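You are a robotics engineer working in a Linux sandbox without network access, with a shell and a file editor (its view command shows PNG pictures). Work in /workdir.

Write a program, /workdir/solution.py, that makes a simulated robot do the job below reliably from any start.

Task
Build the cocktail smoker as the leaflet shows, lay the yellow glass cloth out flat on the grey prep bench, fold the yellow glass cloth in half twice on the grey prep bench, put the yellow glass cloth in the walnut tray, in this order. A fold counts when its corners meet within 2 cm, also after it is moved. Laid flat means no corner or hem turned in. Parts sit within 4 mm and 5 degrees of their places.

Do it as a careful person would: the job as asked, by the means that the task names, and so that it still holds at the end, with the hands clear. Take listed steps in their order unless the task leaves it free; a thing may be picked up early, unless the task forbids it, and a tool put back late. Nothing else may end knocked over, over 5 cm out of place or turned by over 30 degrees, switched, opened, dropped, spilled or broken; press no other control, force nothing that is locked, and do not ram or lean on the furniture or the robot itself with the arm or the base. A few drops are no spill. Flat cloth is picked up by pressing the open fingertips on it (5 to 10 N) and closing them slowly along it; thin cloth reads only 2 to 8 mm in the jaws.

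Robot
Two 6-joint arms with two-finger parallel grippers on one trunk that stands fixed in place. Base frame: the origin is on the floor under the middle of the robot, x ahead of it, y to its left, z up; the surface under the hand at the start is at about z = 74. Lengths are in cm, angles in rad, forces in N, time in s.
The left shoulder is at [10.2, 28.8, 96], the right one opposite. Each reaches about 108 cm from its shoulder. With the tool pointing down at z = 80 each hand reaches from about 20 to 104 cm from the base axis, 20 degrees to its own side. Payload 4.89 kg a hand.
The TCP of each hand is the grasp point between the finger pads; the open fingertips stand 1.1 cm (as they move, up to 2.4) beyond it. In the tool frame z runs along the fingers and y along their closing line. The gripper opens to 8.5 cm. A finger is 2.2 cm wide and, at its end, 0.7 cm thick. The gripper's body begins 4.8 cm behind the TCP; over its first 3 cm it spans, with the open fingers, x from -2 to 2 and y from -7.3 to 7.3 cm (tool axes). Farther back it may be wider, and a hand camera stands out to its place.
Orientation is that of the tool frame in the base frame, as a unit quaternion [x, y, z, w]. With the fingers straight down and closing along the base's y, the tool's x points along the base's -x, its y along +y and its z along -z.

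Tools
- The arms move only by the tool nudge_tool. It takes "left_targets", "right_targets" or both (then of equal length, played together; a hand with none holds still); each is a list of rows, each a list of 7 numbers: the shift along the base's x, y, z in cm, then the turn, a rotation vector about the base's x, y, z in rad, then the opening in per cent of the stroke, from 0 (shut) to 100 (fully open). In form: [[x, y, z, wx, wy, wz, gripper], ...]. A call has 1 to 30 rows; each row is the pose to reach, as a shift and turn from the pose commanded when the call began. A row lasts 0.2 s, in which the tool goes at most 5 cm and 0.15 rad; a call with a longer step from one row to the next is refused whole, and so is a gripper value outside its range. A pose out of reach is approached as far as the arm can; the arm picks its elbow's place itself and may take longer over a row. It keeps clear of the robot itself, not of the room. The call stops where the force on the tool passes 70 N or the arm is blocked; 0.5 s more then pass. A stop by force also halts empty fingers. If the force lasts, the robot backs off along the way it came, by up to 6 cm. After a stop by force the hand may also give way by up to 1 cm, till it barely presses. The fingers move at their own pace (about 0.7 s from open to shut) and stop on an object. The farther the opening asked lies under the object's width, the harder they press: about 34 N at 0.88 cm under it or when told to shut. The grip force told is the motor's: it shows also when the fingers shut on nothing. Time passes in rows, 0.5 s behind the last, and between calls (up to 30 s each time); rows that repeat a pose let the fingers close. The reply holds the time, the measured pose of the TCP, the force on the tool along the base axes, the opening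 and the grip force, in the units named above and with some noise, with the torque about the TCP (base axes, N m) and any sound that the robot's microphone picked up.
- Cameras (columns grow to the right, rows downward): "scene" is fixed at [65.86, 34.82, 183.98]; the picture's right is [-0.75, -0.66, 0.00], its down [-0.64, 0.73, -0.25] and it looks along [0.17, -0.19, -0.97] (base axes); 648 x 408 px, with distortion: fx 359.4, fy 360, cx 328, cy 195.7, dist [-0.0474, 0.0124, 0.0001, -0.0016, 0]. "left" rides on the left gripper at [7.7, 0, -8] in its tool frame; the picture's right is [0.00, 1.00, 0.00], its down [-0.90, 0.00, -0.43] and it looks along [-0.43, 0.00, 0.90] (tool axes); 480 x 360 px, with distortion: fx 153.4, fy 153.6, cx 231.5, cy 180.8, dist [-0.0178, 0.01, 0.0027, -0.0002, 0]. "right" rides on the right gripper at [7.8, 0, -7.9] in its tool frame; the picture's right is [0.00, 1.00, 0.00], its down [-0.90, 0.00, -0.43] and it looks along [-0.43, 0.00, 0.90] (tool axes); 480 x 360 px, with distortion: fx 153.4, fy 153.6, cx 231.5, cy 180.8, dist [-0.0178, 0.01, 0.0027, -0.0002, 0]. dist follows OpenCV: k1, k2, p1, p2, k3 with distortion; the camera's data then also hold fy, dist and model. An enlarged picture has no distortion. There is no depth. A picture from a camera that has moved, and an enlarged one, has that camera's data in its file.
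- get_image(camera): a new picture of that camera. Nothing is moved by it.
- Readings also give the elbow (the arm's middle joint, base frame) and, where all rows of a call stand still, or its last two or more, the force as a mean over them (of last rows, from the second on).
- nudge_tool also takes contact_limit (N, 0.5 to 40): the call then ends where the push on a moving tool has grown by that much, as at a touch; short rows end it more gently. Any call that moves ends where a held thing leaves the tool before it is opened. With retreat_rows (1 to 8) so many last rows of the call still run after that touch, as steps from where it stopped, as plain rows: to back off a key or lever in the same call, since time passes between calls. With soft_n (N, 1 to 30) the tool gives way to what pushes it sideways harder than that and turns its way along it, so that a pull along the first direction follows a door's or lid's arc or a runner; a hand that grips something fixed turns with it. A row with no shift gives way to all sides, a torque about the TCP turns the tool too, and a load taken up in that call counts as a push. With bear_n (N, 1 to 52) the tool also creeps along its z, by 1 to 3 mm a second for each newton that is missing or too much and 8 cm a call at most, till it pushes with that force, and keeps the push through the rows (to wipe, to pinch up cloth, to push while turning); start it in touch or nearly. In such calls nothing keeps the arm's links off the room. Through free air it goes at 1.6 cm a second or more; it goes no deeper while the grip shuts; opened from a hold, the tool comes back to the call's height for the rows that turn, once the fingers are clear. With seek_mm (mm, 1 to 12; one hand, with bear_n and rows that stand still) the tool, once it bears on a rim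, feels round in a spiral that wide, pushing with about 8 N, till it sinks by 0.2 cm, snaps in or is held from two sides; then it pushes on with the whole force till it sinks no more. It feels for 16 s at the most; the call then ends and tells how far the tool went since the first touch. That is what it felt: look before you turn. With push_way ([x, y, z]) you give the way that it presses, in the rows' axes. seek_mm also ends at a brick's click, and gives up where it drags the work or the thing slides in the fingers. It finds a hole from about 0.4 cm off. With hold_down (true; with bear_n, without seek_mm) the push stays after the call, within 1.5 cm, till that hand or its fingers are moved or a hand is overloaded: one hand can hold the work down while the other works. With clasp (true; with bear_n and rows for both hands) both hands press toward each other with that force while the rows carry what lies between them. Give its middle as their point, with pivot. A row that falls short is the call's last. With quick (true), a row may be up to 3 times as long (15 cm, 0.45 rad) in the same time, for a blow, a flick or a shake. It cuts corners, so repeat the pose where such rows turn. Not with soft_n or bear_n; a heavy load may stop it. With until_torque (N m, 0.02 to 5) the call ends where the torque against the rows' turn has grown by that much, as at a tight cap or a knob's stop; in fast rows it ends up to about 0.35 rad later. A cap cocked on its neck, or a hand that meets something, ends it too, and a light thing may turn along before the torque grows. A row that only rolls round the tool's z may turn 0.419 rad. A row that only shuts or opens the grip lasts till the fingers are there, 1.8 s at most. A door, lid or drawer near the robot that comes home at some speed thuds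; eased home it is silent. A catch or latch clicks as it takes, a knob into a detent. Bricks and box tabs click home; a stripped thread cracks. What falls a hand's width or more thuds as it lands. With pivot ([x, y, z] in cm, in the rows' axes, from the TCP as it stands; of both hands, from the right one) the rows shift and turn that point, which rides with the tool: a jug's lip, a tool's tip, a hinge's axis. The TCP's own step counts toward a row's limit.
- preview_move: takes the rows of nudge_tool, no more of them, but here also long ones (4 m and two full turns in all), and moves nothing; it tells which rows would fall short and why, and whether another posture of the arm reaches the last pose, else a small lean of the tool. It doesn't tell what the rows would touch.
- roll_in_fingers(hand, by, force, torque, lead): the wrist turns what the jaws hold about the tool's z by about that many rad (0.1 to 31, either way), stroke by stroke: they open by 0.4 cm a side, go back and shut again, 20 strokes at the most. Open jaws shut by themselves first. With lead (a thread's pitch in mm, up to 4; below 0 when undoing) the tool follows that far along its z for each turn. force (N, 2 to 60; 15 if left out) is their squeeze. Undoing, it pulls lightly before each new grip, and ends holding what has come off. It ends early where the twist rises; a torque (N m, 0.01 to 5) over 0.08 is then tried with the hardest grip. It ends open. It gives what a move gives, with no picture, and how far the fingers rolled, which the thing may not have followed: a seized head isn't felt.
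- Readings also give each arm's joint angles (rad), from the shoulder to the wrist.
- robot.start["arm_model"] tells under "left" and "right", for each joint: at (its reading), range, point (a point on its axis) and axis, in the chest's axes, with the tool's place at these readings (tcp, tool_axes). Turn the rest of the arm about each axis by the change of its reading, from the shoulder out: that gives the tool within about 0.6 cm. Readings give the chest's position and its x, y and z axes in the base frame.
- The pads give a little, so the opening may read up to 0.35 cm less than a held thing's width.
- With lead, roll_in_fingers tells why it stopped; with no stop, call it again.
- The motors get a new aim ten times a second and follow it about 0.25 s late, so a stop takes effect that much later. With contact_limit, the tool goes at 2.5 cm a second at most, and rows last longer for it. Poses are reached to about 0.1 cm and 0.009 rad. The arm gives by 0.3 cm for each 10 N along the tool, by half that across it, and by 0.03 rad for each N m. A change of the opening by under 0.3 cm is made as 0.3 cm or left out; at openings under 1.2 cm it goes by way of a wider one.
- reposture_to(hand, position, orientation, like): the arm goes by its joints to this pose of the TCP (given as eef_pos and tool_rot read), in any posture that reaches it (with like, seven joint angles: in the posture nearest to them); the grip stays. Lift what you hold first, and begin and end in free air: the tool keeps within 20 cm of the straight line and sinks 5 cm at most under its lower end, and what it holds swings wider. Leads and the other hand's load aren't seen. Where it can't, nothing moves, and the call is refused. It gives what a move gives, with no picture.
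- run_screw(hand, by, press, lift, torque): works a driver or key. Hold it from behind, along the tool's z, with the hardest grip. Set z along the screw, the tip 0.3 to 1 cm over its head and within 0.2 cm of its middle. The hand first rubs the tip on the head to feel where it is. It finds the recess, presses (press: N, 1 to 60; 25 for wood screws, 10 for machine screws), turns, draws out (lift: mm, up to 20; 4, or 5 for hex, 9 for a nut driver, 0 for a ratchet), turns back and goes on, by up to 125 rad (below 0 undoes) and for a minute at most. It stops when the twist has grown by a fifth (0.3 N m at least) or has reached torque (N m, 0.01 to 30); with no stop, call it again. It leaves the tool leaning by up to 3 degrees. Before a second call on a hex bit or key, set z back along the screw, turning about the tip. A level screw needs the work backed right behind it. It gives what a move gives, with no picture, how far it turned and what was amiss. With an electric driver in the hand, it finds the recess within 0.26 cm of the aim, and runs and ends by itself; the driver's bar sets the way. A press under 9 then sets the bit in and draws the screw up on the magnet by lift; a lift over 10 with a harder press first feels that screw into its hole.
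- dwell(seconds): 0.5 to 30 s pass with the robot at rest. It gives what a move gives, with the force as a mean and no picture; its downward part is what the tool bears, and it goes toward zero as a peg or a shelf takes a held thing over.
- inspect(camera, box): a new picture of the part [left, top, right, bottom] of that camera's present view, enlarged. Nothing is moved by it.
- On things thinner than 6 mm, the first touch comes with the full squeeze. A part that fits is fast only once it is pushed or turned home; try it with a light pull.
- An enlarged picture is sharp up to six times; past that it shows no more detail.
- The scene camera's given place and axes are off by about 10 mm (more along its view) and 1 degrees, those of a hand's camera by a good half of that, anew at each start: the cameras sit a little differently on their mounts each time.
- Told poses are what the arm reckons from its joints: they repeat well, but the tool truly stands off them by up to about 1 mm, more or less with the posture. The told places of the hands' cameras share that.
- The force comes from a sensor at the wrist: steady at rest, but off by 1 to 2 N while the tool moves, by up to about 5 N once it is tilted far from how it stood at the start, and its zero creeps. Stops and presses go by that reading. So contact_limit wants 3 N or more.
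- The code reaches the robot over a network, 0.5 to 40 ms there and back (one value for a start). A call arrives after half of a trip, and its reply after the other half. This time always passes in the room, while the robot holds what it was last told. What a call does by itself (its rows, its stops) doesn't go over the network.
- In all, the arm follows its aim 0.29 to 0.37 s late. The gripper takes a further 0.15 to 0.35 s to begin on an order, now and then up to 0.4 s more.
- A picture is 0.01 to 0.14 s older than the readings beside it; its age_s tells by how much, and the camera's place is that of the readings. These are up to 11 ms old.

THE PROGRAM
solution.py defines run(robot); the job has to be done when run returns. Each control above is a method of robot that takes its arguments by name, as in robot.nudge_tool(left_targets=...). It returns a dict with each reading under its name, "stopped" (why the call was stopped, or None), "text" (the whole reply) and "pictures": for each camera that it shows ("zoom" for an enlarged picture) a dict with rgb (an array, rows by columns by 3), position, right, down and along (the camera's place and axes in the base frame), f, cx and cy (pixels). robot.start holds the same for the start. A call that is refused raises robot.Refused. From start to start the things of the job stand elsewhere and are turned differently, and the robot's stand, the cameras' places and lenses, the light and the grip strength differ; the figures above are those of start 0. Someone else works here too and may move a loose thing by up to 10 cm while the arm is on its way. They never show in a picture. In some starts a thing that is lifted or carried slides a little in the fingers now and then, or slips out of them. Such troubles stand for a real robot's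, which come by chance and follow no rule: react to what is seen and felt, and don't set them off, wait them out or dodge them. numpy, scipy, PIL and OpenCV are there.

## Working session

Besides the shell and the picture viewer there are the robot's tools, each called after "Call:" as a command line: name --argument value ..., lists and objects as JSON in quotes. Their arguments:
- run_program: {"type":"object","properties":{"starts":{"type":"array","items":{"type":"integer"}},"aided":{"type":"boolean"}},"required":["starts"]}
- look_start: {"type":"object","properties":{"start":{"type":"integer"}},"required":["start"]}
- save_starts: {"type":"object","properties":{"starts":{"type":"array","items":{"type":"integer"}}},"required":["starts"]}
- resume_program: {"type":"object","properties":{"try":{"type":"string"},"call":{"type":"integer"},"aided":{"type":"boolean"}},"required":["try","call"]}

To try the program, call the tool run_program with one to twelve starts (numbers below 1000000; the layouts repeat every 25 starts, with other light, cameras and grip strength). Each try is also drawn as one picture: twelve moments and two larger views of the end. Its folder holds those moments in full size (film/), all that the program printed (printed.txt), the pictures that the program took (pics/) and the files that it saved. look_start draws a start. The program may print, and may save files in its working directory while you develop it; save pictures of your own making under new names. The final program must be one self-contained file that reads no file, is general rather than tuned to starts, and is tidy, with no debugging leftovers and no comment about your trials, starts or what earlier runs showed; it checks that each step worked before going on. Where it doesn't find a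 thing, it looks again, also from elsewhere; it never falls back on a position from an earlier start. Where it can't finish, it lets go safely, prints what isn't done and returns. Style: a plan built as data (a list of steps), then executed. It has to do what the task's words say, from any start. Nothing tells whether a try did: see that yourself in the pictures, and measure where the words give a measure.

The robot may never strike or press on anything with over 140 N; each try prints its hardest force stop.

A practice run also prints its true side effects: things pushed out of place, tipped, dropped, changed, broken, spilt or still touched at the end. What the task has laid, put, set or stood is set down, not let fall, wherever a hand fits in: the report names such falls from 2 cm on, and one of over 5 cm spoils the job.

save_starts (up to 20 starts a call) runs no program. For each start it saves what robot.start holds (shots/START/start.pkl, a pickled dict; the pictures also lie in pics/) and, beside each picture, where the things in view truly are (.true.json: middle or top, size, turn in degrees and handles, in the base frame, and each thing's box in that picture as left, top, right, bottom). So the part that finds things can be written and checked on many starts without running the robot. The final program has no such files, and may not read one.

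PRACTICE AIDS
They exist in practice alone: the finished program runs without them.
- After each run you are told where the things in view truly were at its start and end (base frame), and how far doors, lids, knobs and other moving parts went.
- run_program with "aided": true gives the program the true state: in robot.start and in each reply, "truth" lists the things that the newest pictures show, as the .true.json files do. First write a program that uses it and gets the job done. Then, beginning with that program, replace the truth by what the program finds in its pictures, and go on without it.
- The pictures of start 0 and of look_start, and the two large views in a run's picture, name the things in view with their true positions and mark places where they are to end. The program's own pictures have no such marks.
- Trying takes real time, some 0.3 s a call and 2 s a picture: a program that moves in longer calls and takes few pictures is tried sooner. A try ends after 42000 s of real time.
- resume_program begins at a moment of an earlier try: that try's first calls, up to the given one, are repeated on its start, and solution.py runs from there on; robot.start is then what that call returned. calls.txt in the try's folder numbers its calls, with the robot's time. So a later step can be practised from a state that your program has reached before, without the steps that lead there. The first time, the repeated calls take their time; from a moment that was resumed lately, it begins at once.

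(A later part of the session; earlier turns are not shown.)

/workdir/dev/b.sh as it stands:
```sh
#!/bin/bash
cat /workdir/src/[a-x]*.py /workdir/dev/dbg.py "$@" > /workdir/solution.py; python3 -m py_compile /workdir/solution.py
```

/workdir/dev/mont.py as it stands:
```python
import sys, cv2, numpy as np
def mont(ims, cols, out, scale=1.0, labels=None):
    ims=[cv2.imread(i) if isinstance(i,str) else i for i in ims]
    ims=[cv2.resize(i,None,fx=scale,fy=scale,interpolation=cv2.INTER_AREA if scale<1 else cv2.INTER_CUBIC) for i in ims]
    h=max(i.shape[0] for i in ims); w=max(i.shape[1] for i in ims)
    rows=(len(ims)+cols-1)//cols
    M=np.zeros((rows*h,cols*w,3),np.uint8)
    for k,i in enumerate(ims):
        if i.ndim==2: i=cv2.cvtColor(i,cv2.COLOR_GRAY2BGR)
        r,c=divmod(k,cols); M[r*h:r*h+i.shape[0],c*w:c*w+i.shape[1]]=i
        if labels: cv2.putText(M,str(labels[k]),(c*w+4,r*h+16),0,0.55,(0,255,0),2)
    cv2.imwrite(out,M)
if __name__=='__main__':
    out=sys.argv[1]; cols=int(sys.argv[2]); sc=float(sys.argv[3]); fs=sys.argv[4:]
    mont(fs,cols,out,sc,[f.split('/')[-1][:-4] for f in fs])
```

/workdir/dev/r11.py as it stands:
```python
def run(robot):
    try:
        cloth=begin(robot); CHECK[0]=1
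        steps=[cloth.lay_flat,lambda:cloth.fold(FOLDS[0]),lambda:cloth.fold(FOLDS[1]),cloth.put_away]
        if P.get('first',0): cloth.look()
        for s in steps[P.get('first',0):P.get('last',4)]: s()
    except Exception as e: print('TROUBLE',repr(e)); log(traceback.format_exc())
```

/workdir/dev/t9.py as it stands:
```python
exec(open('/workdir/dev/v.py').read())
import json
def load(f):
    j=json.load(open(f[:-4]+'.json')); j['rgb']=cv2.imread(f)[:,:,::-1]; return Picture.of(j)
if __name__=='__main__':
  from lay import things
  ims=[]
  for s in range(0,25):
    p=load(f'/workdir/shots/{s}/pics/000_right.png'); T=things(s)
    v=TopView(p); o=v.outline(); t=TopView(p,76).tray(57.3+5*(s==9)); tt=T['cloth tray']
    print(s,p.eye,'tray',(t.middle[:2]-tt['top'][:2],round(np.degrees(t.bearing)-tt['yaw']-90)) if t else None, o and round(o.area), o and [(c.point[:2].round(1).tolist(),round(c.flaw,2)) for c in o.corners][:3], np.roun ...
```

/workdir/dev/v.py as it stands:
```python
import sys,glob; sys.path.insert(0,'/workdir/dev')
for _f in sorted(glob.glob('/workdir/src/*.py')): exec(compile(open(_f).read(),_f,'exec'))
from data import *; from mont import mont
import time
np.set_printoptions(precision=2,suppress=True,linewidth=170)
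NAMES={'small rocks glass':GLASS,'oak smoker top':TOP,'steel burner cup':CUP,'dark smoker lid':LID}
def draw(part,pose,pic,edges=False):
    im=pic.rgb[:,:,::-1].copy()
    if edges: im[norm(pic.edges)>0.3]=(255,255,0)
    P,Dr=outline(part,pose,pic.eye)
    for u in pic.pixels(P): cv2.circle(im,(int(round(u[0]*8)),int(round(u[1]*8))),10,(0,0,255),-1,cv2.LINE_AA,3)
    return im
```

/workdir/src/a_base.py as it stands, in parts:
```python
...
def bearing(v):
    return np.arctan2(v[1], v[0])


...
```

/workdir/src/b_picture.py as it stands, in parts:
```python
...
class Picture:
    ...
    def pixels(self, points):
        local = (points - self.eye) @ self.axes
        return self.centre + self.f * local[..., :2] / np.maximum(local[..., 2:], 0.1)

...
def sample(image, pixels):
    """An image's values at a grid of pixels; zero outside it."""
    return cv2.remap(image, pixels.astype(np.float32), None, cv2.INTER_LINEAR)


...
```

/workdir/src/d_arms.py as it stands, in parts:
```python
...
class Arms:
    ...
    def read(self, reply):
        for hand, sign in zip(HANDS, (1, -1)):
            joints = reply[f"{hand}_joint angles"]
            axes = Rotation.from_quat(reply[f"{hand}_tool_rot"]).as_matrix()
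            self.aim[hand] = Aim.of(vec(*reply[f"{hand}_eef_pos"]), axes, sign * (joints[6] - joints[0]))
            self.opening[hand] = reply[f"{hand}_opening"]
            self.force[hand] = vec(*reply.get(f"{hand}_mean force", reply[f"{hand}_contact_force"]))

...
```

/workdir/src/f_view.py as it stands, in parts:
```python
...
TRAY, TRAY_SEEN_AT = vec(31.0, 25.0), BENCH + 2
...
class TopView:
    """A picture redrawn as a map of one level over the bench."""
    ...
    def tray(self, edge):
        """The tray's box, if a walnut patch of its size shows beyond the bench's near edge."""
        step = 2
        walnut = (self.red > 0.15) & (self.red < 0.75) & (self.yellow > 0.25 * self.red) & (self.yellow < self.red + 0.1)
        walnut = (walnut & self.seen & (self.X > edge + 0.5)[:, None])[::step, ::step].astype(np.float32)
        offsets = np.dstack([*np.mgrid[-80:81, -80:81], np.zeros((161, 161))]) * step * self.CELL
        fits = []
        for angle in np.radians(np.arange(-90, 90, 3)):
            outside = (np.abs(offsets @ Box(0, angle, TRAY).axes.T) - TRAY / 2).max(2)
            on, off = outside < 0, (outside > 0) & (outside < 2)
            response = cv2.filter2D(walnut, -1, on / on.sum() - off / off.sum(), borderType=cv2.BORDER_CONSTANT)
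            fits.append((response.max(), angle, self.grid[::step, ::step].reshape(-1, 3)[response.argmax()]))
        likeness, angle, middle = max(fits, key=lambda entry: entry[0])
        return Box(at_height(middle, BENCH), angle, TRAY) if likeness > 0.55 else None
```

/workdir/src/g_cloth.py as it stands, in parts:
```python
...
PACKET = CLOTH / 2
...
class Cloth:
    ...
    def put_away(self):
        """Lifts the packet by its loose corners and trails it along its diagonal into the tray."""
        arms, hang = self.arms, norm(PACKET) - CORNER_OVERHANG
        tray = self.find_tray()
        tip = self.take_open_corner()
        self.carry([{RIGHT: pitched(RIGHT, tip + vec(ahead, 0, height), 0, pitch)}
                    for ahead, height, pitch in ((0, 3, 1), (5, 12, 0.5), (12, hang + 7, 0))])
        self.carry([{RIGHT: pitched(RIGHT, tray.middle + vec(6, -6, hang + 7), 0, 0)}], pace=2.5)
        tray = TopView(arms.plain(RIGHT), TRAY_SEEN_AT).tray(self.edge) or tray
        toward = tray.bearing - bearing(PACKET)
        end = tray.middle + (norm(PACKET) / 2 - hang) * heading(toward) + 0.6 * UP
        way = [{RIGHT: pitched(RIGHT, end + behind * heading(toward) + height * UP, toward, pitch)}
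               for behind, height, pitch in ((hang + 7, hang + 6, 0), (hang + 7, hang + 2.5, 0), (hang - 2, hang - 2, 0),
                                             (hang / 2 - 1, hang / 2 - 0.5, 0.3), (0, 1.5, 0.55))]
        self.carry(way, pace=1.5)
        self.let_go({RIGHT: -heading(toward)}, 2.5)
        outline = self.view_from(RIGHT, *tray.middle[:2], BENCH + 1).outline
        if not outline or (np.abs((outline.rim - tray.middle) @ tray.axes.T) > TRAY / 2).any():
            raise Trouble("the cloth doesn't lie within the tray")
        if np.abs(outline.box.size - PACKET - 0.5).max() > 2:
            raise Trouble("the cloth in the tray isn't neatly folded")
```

```bash
cd /workdir && cat src/a_base.py src/b_picture.py src/d_arms.py
```

```text
"""Builds the cocktail smoker, lays the glass cloth flat, folds it twice and puts it in the tray.

Lengths are in cm, angles in rad, forces in N; places are in the robot's base frame.
"""
from dataclasses import dataclass, replace
from functools import cached_property
from typing import Callable

import cv2
import numpy as np
from scipy import ndimage
from scipy.spatial.transform import Rotation

LEFT, RIGHT = HANDS = ("left", "right")
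BENCH = 74.0
UP = np.array([0.0, 0.0, 1.0])
ARM_BASE = {LEFT: np.array([6.0, 42.0, 96.0]), RIGHT: np.array([6.0, -42.0, 96.0])}


class Trouble(Exception):
    """A step can't be finished."""


# ---------------------------------------------------------------- geometry

def vec(*values):
    return np.array(values, float)


def norm(v):
    return np.linalg.norm(v, axis=-1)


def unit(v):
    return v / np.maximum(norm(v), 1e-9)[..., None]


def level(v):
    """The horizontal part of a vector."""
    return vec(v[0], v[1], 0)


def at_height(point, z):
    return vec(point[0], point[1], z)


def heading(angle):
    return vec(np.cos(angle), np.sin(angle), 0)


def bearing(v):
    return np.arctan2(v[1], v[0])


def wrap(angle, period=2 * np.pi):
    return (angle + period / 2) % period - period / 2


def angle_between(a, b):
    return np.arctan2(norm(np.cross(a, b)), a @ b)


def turn(rotation_vector):
    return Rotation.from_rotvec(rotation_vector).as_matrix()


def swing(a, b):
    """The rotation vector of the shortest turn from direction a to direction b."""
    return unit(np.cross(a, b)) * angle_between(a, b)


def leaning(angle, toward):
    """The unit vector that leans from the vertical by an angle toward a bearing."""
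    return np.cos(angle) * UP + np.sin(angle) * heading(toward)


# ---------------------------------------------------------------- pictures

@dataclass
class Picture:
    """A picture without distortion; the columns of axes are its right, down and along."""
    rgb: np.ndarray
    eye: np.ndarray
    axes: np.ndarray
    f: float
    centre: np.ndarray

    @staticmethod
    def of(shot):
        axes = Rotation.from_matrix(np.column_stack([shot[k] for k in ("right", "down", "along")])).as_matrix()
        return Picture(np.asarray(shot["rgb"]), vec(*shot["position"]), axes, shot["f"], vec(shot["cx"], shot["cy"]))

    def mounted(self, error):
        """The picture with its camera's place corrected by a shift and a turn in its own axes."""
        return replace(self, eye=self.eye + self.axes @ error[:3], axes=self.axes @ turn(error[3:]))

    def pixels(self, points):
        local = (points - self.eye) @ self.axes
        return self.centre + self.f * local[..., :2] / np.maximum(local[..., 2:], 0.1)

    def on_level(self, pixels, z):
        """Where the rays through pixels meet the height z."""
        flat = (np.asarray(pixels, float) - self.centre) / self.f
        rays = np.concatenate([flat, np.ones_like(flat[..., :1])], -1) @ self.axes.T
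        return self.eye + rays * (z - self.eye[2]) / rays[..., 2:]

    def shows(self, points):
        pixels = self.pixels(points)
        return ((pixels > 1) & (pixels < np.array(self.rgb.shape[1::-1]) - 2)).all(-1)

    @cached_property
    def edges(self):
        """Thin edges, each as its strength (0 to 1) times the unit vector of twice its bearing."""
        smooth = cv2.GaussianBlur(np.sqrt(self.rgb.astype(np.float32) + 10), (0, 0), 1.0)
        dx, dy = (cv2.Sobel(smooth, cv2.CV_32F, i, 1 - i) / 8 for i in (1, 0))
        tensor = np.dstack([(dx * dx - dy * dy).mean(2), (2 * dx * dy).mean(2)])
        soft = np.hypot(*(cv2.GaussianBlur(d, (0, 0), 3.5) for d in (dx, dy)))
        crisp = np.sqrt(norm(tensor)) - np.sqrt((soft ** 2).mean(2))
        faint = max(0.04, 4 * np.sqrt(np.median(norm(tensor))))
        dx, dy = ((d * 30 / faint).astype(np.int16) for d in (dx, dy))
        strength = (cv2.Canny(dx, dy, 20, 30, L2gradient=True) > 0) * (crisp / faint - 0.4).clip(0, 1)
        return (unit(tensor) * strength[..., None]).astype(np.float32)

    @cached_property
    def shades(self):
        """Lightness, red over green and green over blue, as logarithms."""
        log = np.log(cv2.GaussianBlur(self.rgb.astype(np.float32), (0, 0), 0.8) + 4)
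        return np.dstack([log.mean(2), log[..., 0] - log[..., 1], log[..., 1] - log[..., 2]])

    @cached_property
    def tints(self):
        """The shades against the grey of the bench, for a picture that shows mostly bench."""
        return self.shades - np.median(self.shades[::4, ::4], axis=(0, 1))


def sample(image, pixels):
    """An image's values at a grid of pixels; zero outside it."""
    return cv2.remap(image, pixels.astype(np.float32), None, cv2.INTER_LINEAR)


def mosaic(plain, tiles):
    """Joins enlarged pictures of one view, at the exposure of that view's plain picture."""
    f = tiles[0].f
    corners = np.array([((vec(*t.rgb.shape[1::-1]) - 1) * k - t.centre) * f / t.f for t in tiles for k in (0, 1)])
    centre = -corners.min(0)
    size = (corners.max(0) + centre).astype(int)
    grid = np.dstack(np.meshgrid(np.arange(size[0]), np.arange(size[1]))) - centre
    joined = sample(plain.rgb.astype(np.float32), grid * plain.f / f + plain.centre)
    for tile in tiles:
        pixels = grid * tile.f / f + tile.centre
        inside = ((pixels >= 0) & (pixels <= vec(*tile.rgb.shape[1::-1]) - 1)).all(-1)
        values = sample(tile.rgb.astype(np.float32), pixels)[inside]
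        joined[inside] = values * np.median(joined[inside][::7] / (values[::7] + 1), axis=0)
    return replace(tiles[0], rgb=joined.clip(0, 255).astype(np.uint8), centre=centre)


# ---------------------------------------------------------------- the arms

STROKE = 8.5
FINGERS_DOWN = np.diag([-1.0, 1.0, -1.0])
CLEAR_HEIGHT = BENCH + 20


def finger_length(opening):
    """How far the fingertips stand beyond the TCP."""
    return 2.4 - 1.3 * ((opening - 0.5) / 8) ** 2


@dataclass(frozen=True)
class Aim:
    """A pose of the tool: fingers down, turned by yaw, then leaned by a horizontal rotation vector."""
    tcp: np.ndarray
    yaw: float = 0.0
    lean: np.ndarray = (0.0, 0.0, 0.0)

    @staticmethod
    def of(tcp, axes, yaw_near=0.0):
        lean = swing(-UP, axes[:, 2])
        yaw = bearing(-turn(-lean) @ axes[:, 0])
        return Aim(tcp, yaw_near + wrap(yaw - yaw_near), lean)

    @cached_property
    def axes(self):
        return turn(self.lean) @ turn(self.yaw * UP) @ FINGERS_DOWN

    def point(self, local):
        return self.tcp + local @ self.axes.T

    def moved(self, shift):
        return replace(self, tcp=self.tcp + shift)

    def raised_to(self, z):
        return self.moved(max(0, z - self.tcp[2]) * UP)

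    def toward(self, other, share):
        mix = [(1 - share) * np.asarray(a) + share * np.asarray(b)
               for a, b in ((self.tcp, other.tcp), (self.yaw, other.yaw), (self.lean, other.lean))]
        return Aim(*mix)


def spare_reach(hand, aim):
    """How much farther the arm could stretch, or its wrist sink toward the bench, with the tool at this aim."""
    wrist = aim.point(vec(0, 0, -24.2)) - ARM_BASE[hand]
    outward = heading(bearing(wrist) + np.arcsin(min(1, 13.4 / norm(wrist[:2]))) * (1 if hand == LEFT else -1))
    wrist = wrist - 10 * unit(np.cross(aim.axes[:, 2], np.cross(UP, outward)))
    stretch = 81.7 - np.hypot(wrist @ outward, wrist[2])
    x, _, z = ARM_BASE[hand] + wrist
    return min(stretch, max(z - (BENCH + 10), 47 - x))


def within_reach(hand, aim, pivot=0.0, spare=1.0, level_jaws=False):
    """The aim, leaned outward about a point on the tool's axis as little as the arm needs;
    with level_jaws only about the jaws' closing line."""
    pivot = vec(0, 0, pivot)
    outward = np.cross(-UP, unit(level(aim.tcp - ARM_BASE[hand])))
    if level_jaws:
        outward = aim.axes[:, 1] * np.sign(aim.axes[:, 1] @ outward)
    for angle in np.arange(0, 0.8 if level_jaws else 1.2, 0.02):
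        axes = turn(angle * outward) @ aim.axes
        leaned = Aim.of(aim.point(pivot) - axes @ pivot, axes, aim.yaw)
        if spare_reach(hand, leaned) > spare:
            return leaned
    raise Trouble(f"the {hand} hand can't reach {np.round(aim.tcp)}")


class Arms:
    """The robot's two hands and their cameras."""

    def __init__(self, robot):
        self.robot = robot
        self.aim, self.opening, self.force = {}, {}, {}
        self.read(robot.start)
        self.grip = dict(self.opening)
        self.mount = {hand: np.zeros(6) for hand in HANDS}
        self.cameras = {}
        for hand in HANDS:
            picture, aim = self.plain(hand), self.aim[hand]
            self.cameras[hand] = replace(picture, eye=(picture.eye - aim.tcp) @ aim.axes, axes=aim.axes.T @ picture.axes)

    def read(self, reply):
        for hand, sign in zip(HANDS, (1, -1)):
            joints = reply[f"{hand}_joint angles"]
            axes = Rotation.from_quat(reply[f"{hand}_tool_rot"]).as_matrix()
            self.aim[hand] = Aim.of(vec(*reply[f"{hand}_eef_pos"]), axes, sign * (joints[6] - joints[0]))
            self.opening[hand] = reply[f"{hand}_opening"]
            self.force[hand] = vec(*reply.get(f"{hand}_mean force", reply[f"{hand}_contact_force"]))

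    def play(self, rows, **options):
        """Plays rows (aim, opening) for each hand named; tells why they were stopped, if they were."""
        for first in range(0, max(map(len, rows.values())), 30):
            targets = {}
            for hand, all_rows in rows.items():
                start = self.aim[hand] if first == 0 else all_rows[first - 1][0]
                targets[f"{hand}_targets"] = [
                    [*map(float, aim.tcp - start.tcp),
                     *map(float, Rotation.from_matrix(aim.axes @ start.axes.T).as_rotvec()),
                     float(np.clip(100 * opening / STROKE, 0, 100))]
                    for aim, opening in all_rows[first:first + 30]]
                self.grip[hand] = all_rows[first:first + 30][-1][1]
            reply = self.robot.nudge_tool(**targets, **options)
            self.read(reply)
            if reply["stopped"]:
                return reply["stopped"]
        return None

    def follow(self, way, pace=4.0, rest=1, **options):
        """Moves through a list of {hand: aim} at pace cm a row; tells why it was stopped, if it was."""
        last = {hand: self.aim[hand] for hand in way[0]}
        rows = {hand: [] for hand in last}
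        for goals in way:
            count = int(np.ceil(max(max(norm(goal.tcp - last[hand].tcp) / pace, 0.01,
                                        np.hypot(goal.yaw - last[hand].yaw, norm(np.subtract(goal.lean, last[hand].lean))) / 0.12)
                                    for hand, goal in goals.items())))
            for hand, goal in goals.items():
                rows[hand] += [(last[hand].toward(goal, (i + 1) / count), self.grip[hand]) for i in range(count)]
            last = goals
        return self.play({hand: r + r[-1:] * rest for hand, r in rows.items()}, **options)

    def move(self, hand, *aims, **options):
        return self.follow([{hand: aim} for aim in aims], **options)

    def travel(self, hand, aim, height=CLEAR_HEIGHT, pace=4.0):
        """Goes to an aim over everything lower than the TCP at that height."""
        ends = [within_reach(hand, end.raised_to(height), spare=0.3) for end in (self.aim[hand], aim)]
        return self.move(hand, *ends, aim, pace=pace, rest=2)

    def feel(self, hand, aim, pace, force=4.0):
        """Moves toward an aim till something is touched; tells how far short of it the hand is."""
        self.move(hand, aim, pace=pace, rest=0, contact_limit=force)
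        return norm(aim.tcp - self.aim[hand].tcp)

    def jaws(self, opening, *hands):
        self.play({hand: [(self.aim[hand], opening)] for hand in hands})

    def press(self, aims, force, openings):
        """Bears down with the fingertips while the hands follow {hand: aims} and the jaws those openings."""
        return self.play({hand: list(zip(way, openings)) for hand, way in aims.items()},
                         bear_n=force, push_way=[0, 0, -1])

    def plain(self, hand):
        return Picture.of(self.robot.get_image(camera=hand)["pictures"][hand])

    def zoom(self, hand, box):
        return Picture.of(self.robot.inspect(camera=hand, box=[int(x) for x in box])["pictures"]["zoom"])

    def camera(self, hand):
        """The hand's camera as it stands, without a new picture."""
        camera, aim = self.cameras[hand], self.aim[hand]
        return replace(camera, eye=aim.point(camera.eye), axes=aim.axes @ camera.axes).mounted(self.mount[hand])

    def close_up(self, hand, point, radius):
        """An enlarged picture of what lies within radius of a point."""
        camera = self.camera(hand)
        half = camera.f * radius / max(norm(point - camera.eye) - radius / 2, 1)
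        size = vec(*camera.rgb.shape[1::-1])
        middle = camera.pixels(point).clip(20, size - 20)
        return self.zoom(hand, [*(middle - half).clip(0), *np.minimum(middle + half, size)]).mounted(self.mount[hand])

    def overview(self, hand):
        """A sharp picture of all that the camera sees above the fingers."""
        height, width = self.cameras[hand].rgb.shape[:2]
        tiles = [self.zoom(hand, vec(column, row, column + 1, row + 1) * np.tile([width, height], 2) / 3)
                 for row in range(2) for column in range(3)]
        return mosaic(self.plain(hand), tiles).mounted(self.mount[hand])

    def viewpoint(self, hand, point, distance, toward, slant, pitch, roll=0.0):
        """The aim from which the camera sees a point from that distance, looking toward a bearing at a slant
        from the vertical, with the tool pitched and rolled so much; both slant more where reach is short."""
        for more in np.arange(0, 1, 0.05):
            lean = -(pitch + more) * heading(toward + np.pi / 2) + roll * heading(toward)
            eye = point + distance * leaning(slant + more, toward + np.pi)
            aim = Aim(eye - Aim(eye, toward, lean).axes @ self.cameras[hand].eye, toward, lean)
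            if spare_reach(hand, aim) > 1:
                return aim
        raise Trouble(f"the {hand} camera can't get near {np.round(point)}")
```

```bash
cd /workdir && python3 dev/mont.py /tmp/m.png 2 1.3 runs/047_start17/pics/190_right.png runs/047_start17/pics/198_zoom.png runs/047_start17/pics/166_zoom.png runs/047_start17/pics/187_scene.png
```

```text
(no output)
```

View /tmp/m.png

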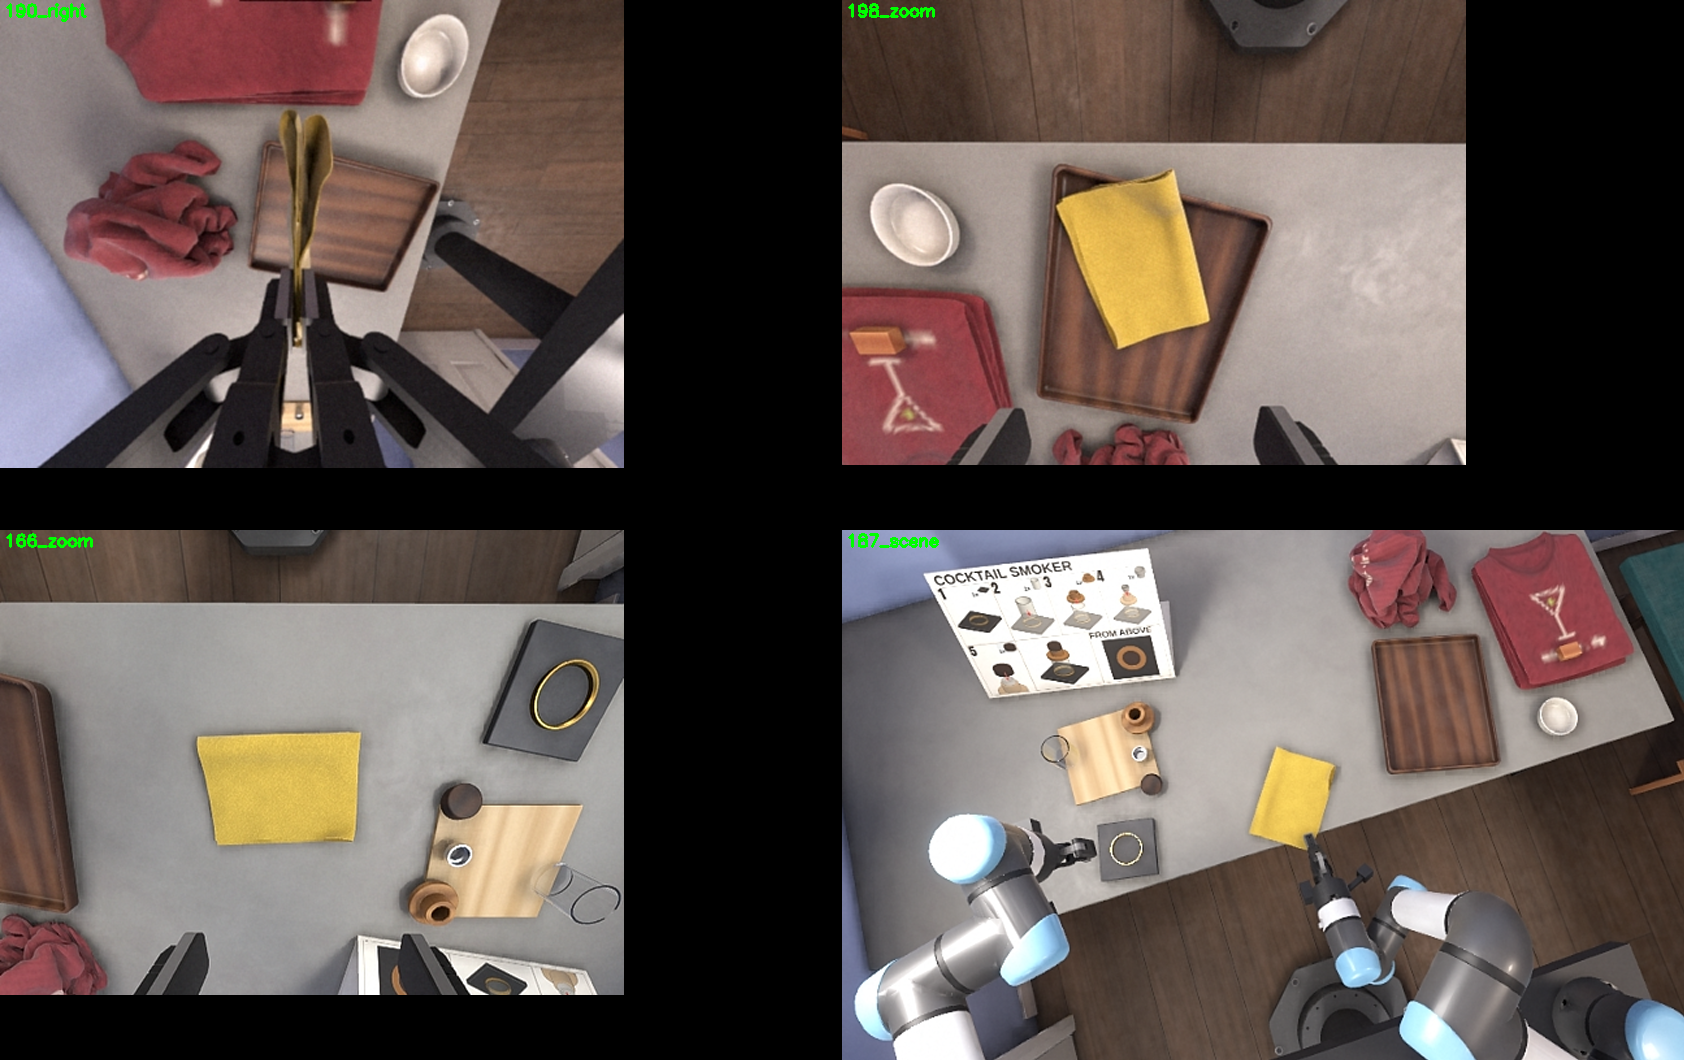

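```bash
cd /workdir && cat dev/tv.py; cat dev/r4.py; cat dev/dbg.py; cat dev/sum.sh
```

```text
import os
exec(open('/workdir/dev/t9.py').read().split("if __name__")[0])
def top(f,half=float(os.environ.get("HALF",26)),scale=float(os.environ.get("SC",1)),mount=None):
    p=load(f); v=TopView(p); o=v.outline
    c=o.box.middle if o else vec(80,0,74); k=7*scale; n=int(2*half*k)
    g=np.dstack([*np.meshgrid(c[0]+half-np.arange(n)/k,c[1]+half-np.arange(n)/k,indexing='ij'),np.full((n,n),74.2)])
    im=np.ascontiguousarray(sample(p.rgb,p.pixels(g))[:,:,::-1])
    uv=lambda P:(int((c[1]+half-P[1])*k),int((c[0]+half-P[0])*k))
    if o:
        for P in o.rim[::2]: cv2.circle(im,uv(P),0,(0,0,255),-1)
        for q in v.corners[:5]:
            cv2.line(im,uv(q.point),uv(q.point+3*heading(q.inward)),(255,0,0),1); cv2.putText(im,f'{q.flaw:.2f}',uv(q.point),0,0.45,(255,255,255),1)
    return im
def looks(run):
    out=[]
    for f in sorted(glob.glob(f'/workdir/runs/{run}/pics/*_zoom.json')):
        j=json.load(open(f))
        if 200<j['f']<240 and j['position'][2]>105: out.append(f[:-5]+'.png')
    return out
if __name__=='__main__':
    fs=[]
    for a in sys.argv[2:]:
        r,*idx=a.split(':'); L=looks(r); fs+=[L[int(i)] for i in idx[0].split(',')] if idx else L
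    mont([top(f) for f in fs],int(sys.argv[1]),'/workdir/view/a.png',labels=[f.split('/')[-3][4:]+' '+f.split('/')[-1][:3] for f in fs])

def begin(robot):
    global SPY
    robot=SPY=Spy(robot)
    arms=Arms(robot); smoker=Smoker(arms); cloth=Cloth(arms); f=f'/workdir/dev/state_{START}.pkl'
    if robot.start['time']>1 and os.path.exists(f):
        arms.mount[LEFT],cloth.edge,cloth.room,cloth.stack,m=pickle.load(open(f,'rb')); cloth.place=Box(m,0,CLOTH); return cloth
    arms.travel(RIGHT,PARKED[RIGHT])
    robot.get_image(camera='scene'); slate=vec(*SPY.truth['serving slate']['centre'])
    smoker.true_camera(Pose(at_height(slate,75.4),UP))
    cloth.choose_place(slate)
    try: pickle.dump((arms.mount[LEFT],cloth.edge,cloth.room,cloth.stack,cloth.place.middle),open(f,'wb'))
    except Exception as e: log(e)
    return cloth
def rel(pairs):
    C,_=corners_true(); return ' '.join(str(np.round(C[i]-C[j],1)) for i,j in pairs)
def links(hand,aim):
    sg=SIDE[hand]; B=ARM_BASE[hand]; z=aim.axes[:,2]
    W3=aim.tcp-24.2*z; w=W3-B
    u=heading(bearing(w)+sg*np.arcsin(13.3/norm(w[:2]))); s=-sg*np.cross(UP,u)
    a5=unit(np.cross(z,np.cross(UP,u))); W2=W3-10*a5; W1=W2-13.3*s
    d=W1-B; r=min(norm(d),81.69); al=np.arctan2(d[2],d@u)+np.arccos((42.5**2+r*r-39.2**2)/(2*42.5*r))
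    E=B+42.5*(np.cos(al)*u+np.sin(al)*UP)
    P=aim.point
    return {'upper':(B+13.8*s,E+13.8*s,5.4),'elbow':(E+16*s,E,6.2),'fore':(E+.7*s,W1+.7*s,4.2),'w1':(W1-2*s,W2,4.2),'w2':(W2-3*a5,W3,4.2),
            'w3':(W3-3*z,aim.tcp-11*z,4.2),'grip':(P(vec(0,-4.5,-7)),P(vec(0,4.5,-7)),2.5),'cam':(P(vec(0,0,-9)),P(vec(7.7,0,-9)),2.8),'fing':(P(vec(0,0,-5)),P(vec(0,0,1)),1.4)}
T=np.linspace(0,1,25)[:,None]
def gap(aims):
    L,R=(links(h,aims[h]) for h in HANDS)
    return min((round(float(norm((a+T*(b-a))[:,None]-(c+T*(d-c))).min()-r-q),1),k,m) for k,(a,b,r) in L.items() for m,(c,d,q) in R.items())
def stackgap(aims,xy):
    out=[]
    for h in aims:
        for k,(a,b,r) in links(h,aims[h]).items():
            p=a+T*(b-a); out.append((round(float((distance_to_cylinder(p,Pose(vec(*xy,74),UP),4.8,14.4)-r).min()),1),h,k))
    return min(out)

_play=Arms.play
def play(self,rows,**o):
    n=max(map(len,rows.values())); g=[];k=[]
    sl=SPY.truth.get('serving slate')
    for i in list(range(0,n,2))+[n-1]:
        a={h:rows[h][i][0] if h in rows else self.aim[h] for h in HANDS}
        g.append(gap(a))
        if sl and CHECK[0]: k.append(stackgap(a,sl['centre'][:2]))
    if min(g)[0]<3.5: log('   ARMGAP',min(g))
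    if k and min(k)[0]<3: log('   STACKGAP',min(k))
    return _play(self,rows,**o)
Arms.play=play
CHECK=[0]


import time, traceback, pickle
np.set_printoptions(precision=2, suppress=True, linewidth=170)
class Spy:
    def __init__(s, robot):
        s.robot=robot; s.start=robot.start; s.Refused=robot.Refused; s.truth={}; s.t0=time.time(); s.time=0; s.n=0; s.last=None; s.see(robot.start)
        s.log=open('log.txt','w')
    def see(s,r):
        for x in r.get('truth') or []: s.truth[x['name']]=x
        s.time=r.get('time',s.time); s.last=r
        return r
    def __getattr__(s,name):
        def f(**kw):
            r=s.see(getattr(s.robot,name)(**kw))
            if name not in('get_image','inspect','preview_move'): s.n+=1
            if r.get('stopped') and 'as much as was asked' not in r['stopped']: log('   STOP',r['stopped'][:150])
            if 'sound' in r or 'thud' in r.get('text',''): log('   SOUND',[l for l in r['text'].split('\n') if 'sound' in l or 'thud' in l])
            return r
        return f
SPY=None
def log(*a): print(f"[{SPY.time:4.0f} #{SPY.n}]",*a,file=SPY.log,flush=True)
TRUE={'glass':'small rocks glass','oak top':'oak smoker top','burner cup':'steel burner cup','lid':'dark smoker lid',"slate's ring":'serving slate'}
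def note(tag,part,pose,*more):
    x=SPY.truth.get(TRUE[part.name]); m=pose.at(part.height/2)
    t=f" err {m-np.array(x['centre'])} tilt {x['tilt']}" if x and tag!='lowered' else ''
    log(f"{tag:8s}{part.name:12s} {m} t{np.degrees(pose.tilt):.0f} s{pose.support:.2f}{t}",*[np.round(v,2) for v in more])
FITS=(Fitting(GLASS,RING,0,5.72,5.0,1.2),Fitting(TOP,GLASS,6.7,4.2,3.2,0.95),Fitting(CUP,TOP,2.6,3.15,2.15,0.85),Fitting(LID,CUP,1.6,4.47,1.2,0.8))
def stack_errors():
    t=SPY.truth; b=np.array(t['serving slate']['centre'])
    return ' '.join(f"{np.array(t[TRUE[f.part.name]]['centre'])-b}/{t[TRUE[f.part.name]]['tilt']}" for f in FITS)
import os
START=int(os.getcwd().split('start')[-1]); NPIC=[0]
def corners_true():
    c=SPY.truth['yellow glass cloth']; return np.array(c['own_corners']),c['lies_open']
def gaps():
    C,_=corners_true(); return [round(float(norm(C[i]-C[j])),1) for i,j in ((0,1),(2,3),(0,3),(1,2),(0,2),(1,3))]
def trace(tag,*a):
    if tag in('pinched','lifted','turned','laid','eased','packet'):
        SPY.get_image(camera='scene'); C,o=corners_true(); a=(*a,C.tolist(),o)
    log(tag,*[np.round(x,2) if isinstance(x,(float,np.ndarray)) else x for x in a])
def show(v):
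    o=v.outline
    C,op=corners_true()
    if o is None: return log('no outline')
    log(f'look area {o.area:.0f} box {o.box.middle[:2]} {o.box.bearing:.2f} {o.box.size}',[(c.point[:2].round(1).tolist(),round(float(c.flaw),2)) for c in v.corners[:4]],'TRUE',C.tolist(),op,gaps())
#!/bin/bash
for r in /workdir/runs/$1_*; do echo "== ${r##*/}"; grep -E "\] +(ARMGAP|STACKGAP|STOP|SOUND|RAISE|PLACE|PINCH|SPREAD|PUTDOWN|SLIDE|SHOVE|FLAT|TRAY|FACES|FOLD|STOWED|SMOKER)|Error" $r/log.txt | sed -E 's/^\[ *([0-9]*) #[0-9]*\] *//; s/  +/ /g; s/\[ /[/g; s/^SLIDE.*/sl/; s/^(PINCH) (.)[a-z]* ([0-9.]+).*/p\2\3/' | cut -c1-${2:-100} | tr '\n' ';' ; echo; done
```

```bash
cd /workdir && head -30 dev/t9.py; cat > dev/t17.py <<'EOF'
exec(open('/workdir/dev/t9.py').read().split("if __name__")[0])
p=load('/workdir/runs/047_start17/pics/190_right.png')
v=TopView(p,TRAY_SEEN_AT); print(v.tray(56.8))
w=(v.red > 0.15) & (v.red < 0.75) & (v.yellow > 0.25 * v.red) & (v.yellow < v.red + 0.1)
im=sample(p.rgb,p.pixels(v.grid))[::-1,::-1,::-1]
cv2.imwrite('/tmp/m.png',np.vstack([im,np.dstack([w[::-1,::-1]*255]*3).astype(np.uint8)]))
EOF
python3 dev/t17.py
```

```text
exec(open('/workdir/dev/v.py').read())
import json
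def load(f):
    j=json.load(open(f[:-4]+'.json')); j['rgb']=cv2.imread(f)[:,:,::-1]; return Picture.of(j)
if __name__=='__main__':
  from lay import things
  ims=[]
  for s in range(0,25):
    p=load(f'/workdir/shots/{s}/pics/000_right.png'); T=things(s)
    v=TopView(p); o=v.outline(); t=TopView(p,76).tray(57.3+5*(s==9)); tt=T['cloth tray']
    print(s,p.eye,'tray',(t.middle[:2]-tt['top'][:2],round(np.degrees(t.bearing)-tt['yaw']-90)) if t else None, o and round(o.area), o and [(c.point[:2].round(1).tolist(),round(c.flaw,2)) for c in o.corners][:3], np.round(v.free_strip(T['yellow glass cloth']['centre'][1]),1))
Box(middle=array([ 70.5, -36.4,  74. ]), bearing=np.float64(1.5184364492350666), size=array([31., 25.]))
```

View /tmp/m.png

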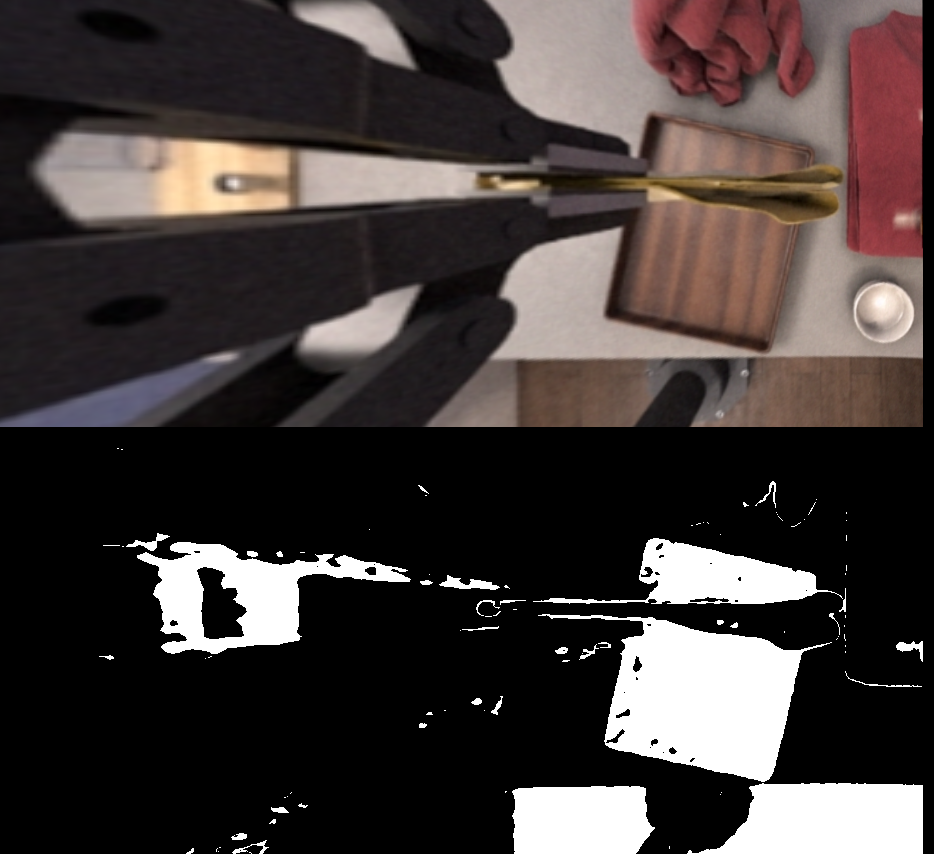

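```bash
cd /workdir && python3 - <<'EOF'
import re
p='src/f_view.py'; s=open(p).read()
s=s.replace('''        walnut = (walnut & self.seen & (self.X > edge + 0.5)[:, None])[::step, ::step].astype(np.float32)
''','''        walnut = np.where(ndimage.binary_dilation(self.cloth, iterations=3), 0.7, walnut & self.seen)
        walnut = (walnut * (self.X > edge + 0.5)[:, None])[::step, ::step].astype(np.float32)
''').replace('''"""The tray's box, if a walnut patch of its size shows beyond the bench's near edge."""''','''"""The tray's box, if a walnut patch of its size shows beyond the bench's near edge; the cloth may hide some."""''')
open(p,'w').write(s)
p='src/g_cloth.py'; s=open(p).read()
s=s.replace("toward = tray.bearing - bearing(PACKET)","toward = tray.bearing + bearing(PACKET)")
open(p,'w').write(s)
EOF
cat dev/v.py | head -5; python3 dev/t17.py; dev/b.sh dev/r4.py dev/dbg2.py dev/r11.py
```

```text
import sys,glob; sys.path.insert(0,'/workdir/dev')
for _f in sorted(glob.glob('/workdir/src/*.py')): exec(compile(open(_f).read(),_f,'exec'))
from data import *; from mont import mont
import time
np.set_printoptions(precision=2,suppress=True,linewidth=170)
Box(middle=array([ 77.4, -36.7,  74. ]), bearing=np.float64(-0.20943951023931956), size=array([31., 25.]))
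```

Call:
resume_program --try "runs/046_start17" --call 128 --aided true

```text
start 17: the program ran to its end; ended at 367 s after 33 calls; force stops 0; side effects: none; picture: runs/048_start17/film.png
truly, at the start (base frame, cm): serving slate middle [65.4, 36.7, 75.1], turned -10.0 degrees; small rocks glass middle [88.7, 44.4, 78.7], turned 138.0 degrees; oak smoker top middle [92.3, 27.2, 77.0], turned -26.0 degrees; steel burner cup middle [84.0, 28.7, 76.2], turned 91.0 degrees; dark smoker lid middle [77.2, 28.2, 75.7], turned -27.0 degrees; yellow glass cloth middle [81.9, -1.3, 76.0], its own corners [[84.1, -10.0, 74.1], [72.7, -2.2, 74.4], [70.1, -5.6, 74.4], [95.0, 2.1, 74.1]], 34% lying open; grey prep bench top [96.8, 2.3, 74.0], turned -90.0 degrees; cloth tray top [76.7, -36.9, 74.6], turned -103.0 degrees; smoker board middle [86.8, 35.6, 74.4], turned -90.0 degrees; walnut tray middle [76.7, -36.9, 75.3], turned -103.0 degrees
truly, at the end (base frame, cm): serving slate middle [65.4, 36.7, 75.1], turned -10.0 degrees; small rocks glass middle [88.7, 44.4, 78.7], turned 138.0 degrees; oak smoker top middle [92.3, 27.2, 77.0], turned -26.0 degrees; steel burner cup middle [84.0, 28.7, 76.2], turned 91.0 degrees; dark smoker lid middle [77.2, 28.2, 75.7], turned -27.0 degrees; yellow glass cloth middle [76.2, -36.3, 75.0], its own corners [[65.8, -39.9, 75.5], [65.8, -40.9, 75.5], [66.0, -40.7, 75.2], [65.6, -40.7, 74.7]], 27% lying open; grey prep bench top [96.8, 2.3, 74.0], turned -90.0 degrees; cloth tray top [76.7, -36.9, 74.6], turned -103.0 degrees; walnut tray middle [76.7, -36.9, 75.3], turned -103.0 degrees; smoker board middle [86.8, 35.6, 74.4], turned -90.0 degrees; red t-shirt middle [107.9, -38.2, 78.2], its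 own corners (two of the hem, then the upper outer ends) [[95.6, -38.4, 74.4], [109.4, -36.2, 74.1], [98.7, -50.8, 74.2], [100.6, -32.1, 74.1]], the middle of its top edge [120.8, -41.2, 74.4], 13% lying open; small white bowl middle [65.3, -62.2, 75.4], turned 180.0 degrees; cedar block middle [78.3, -69.2, 78.9], turned -90.0 degrees
```

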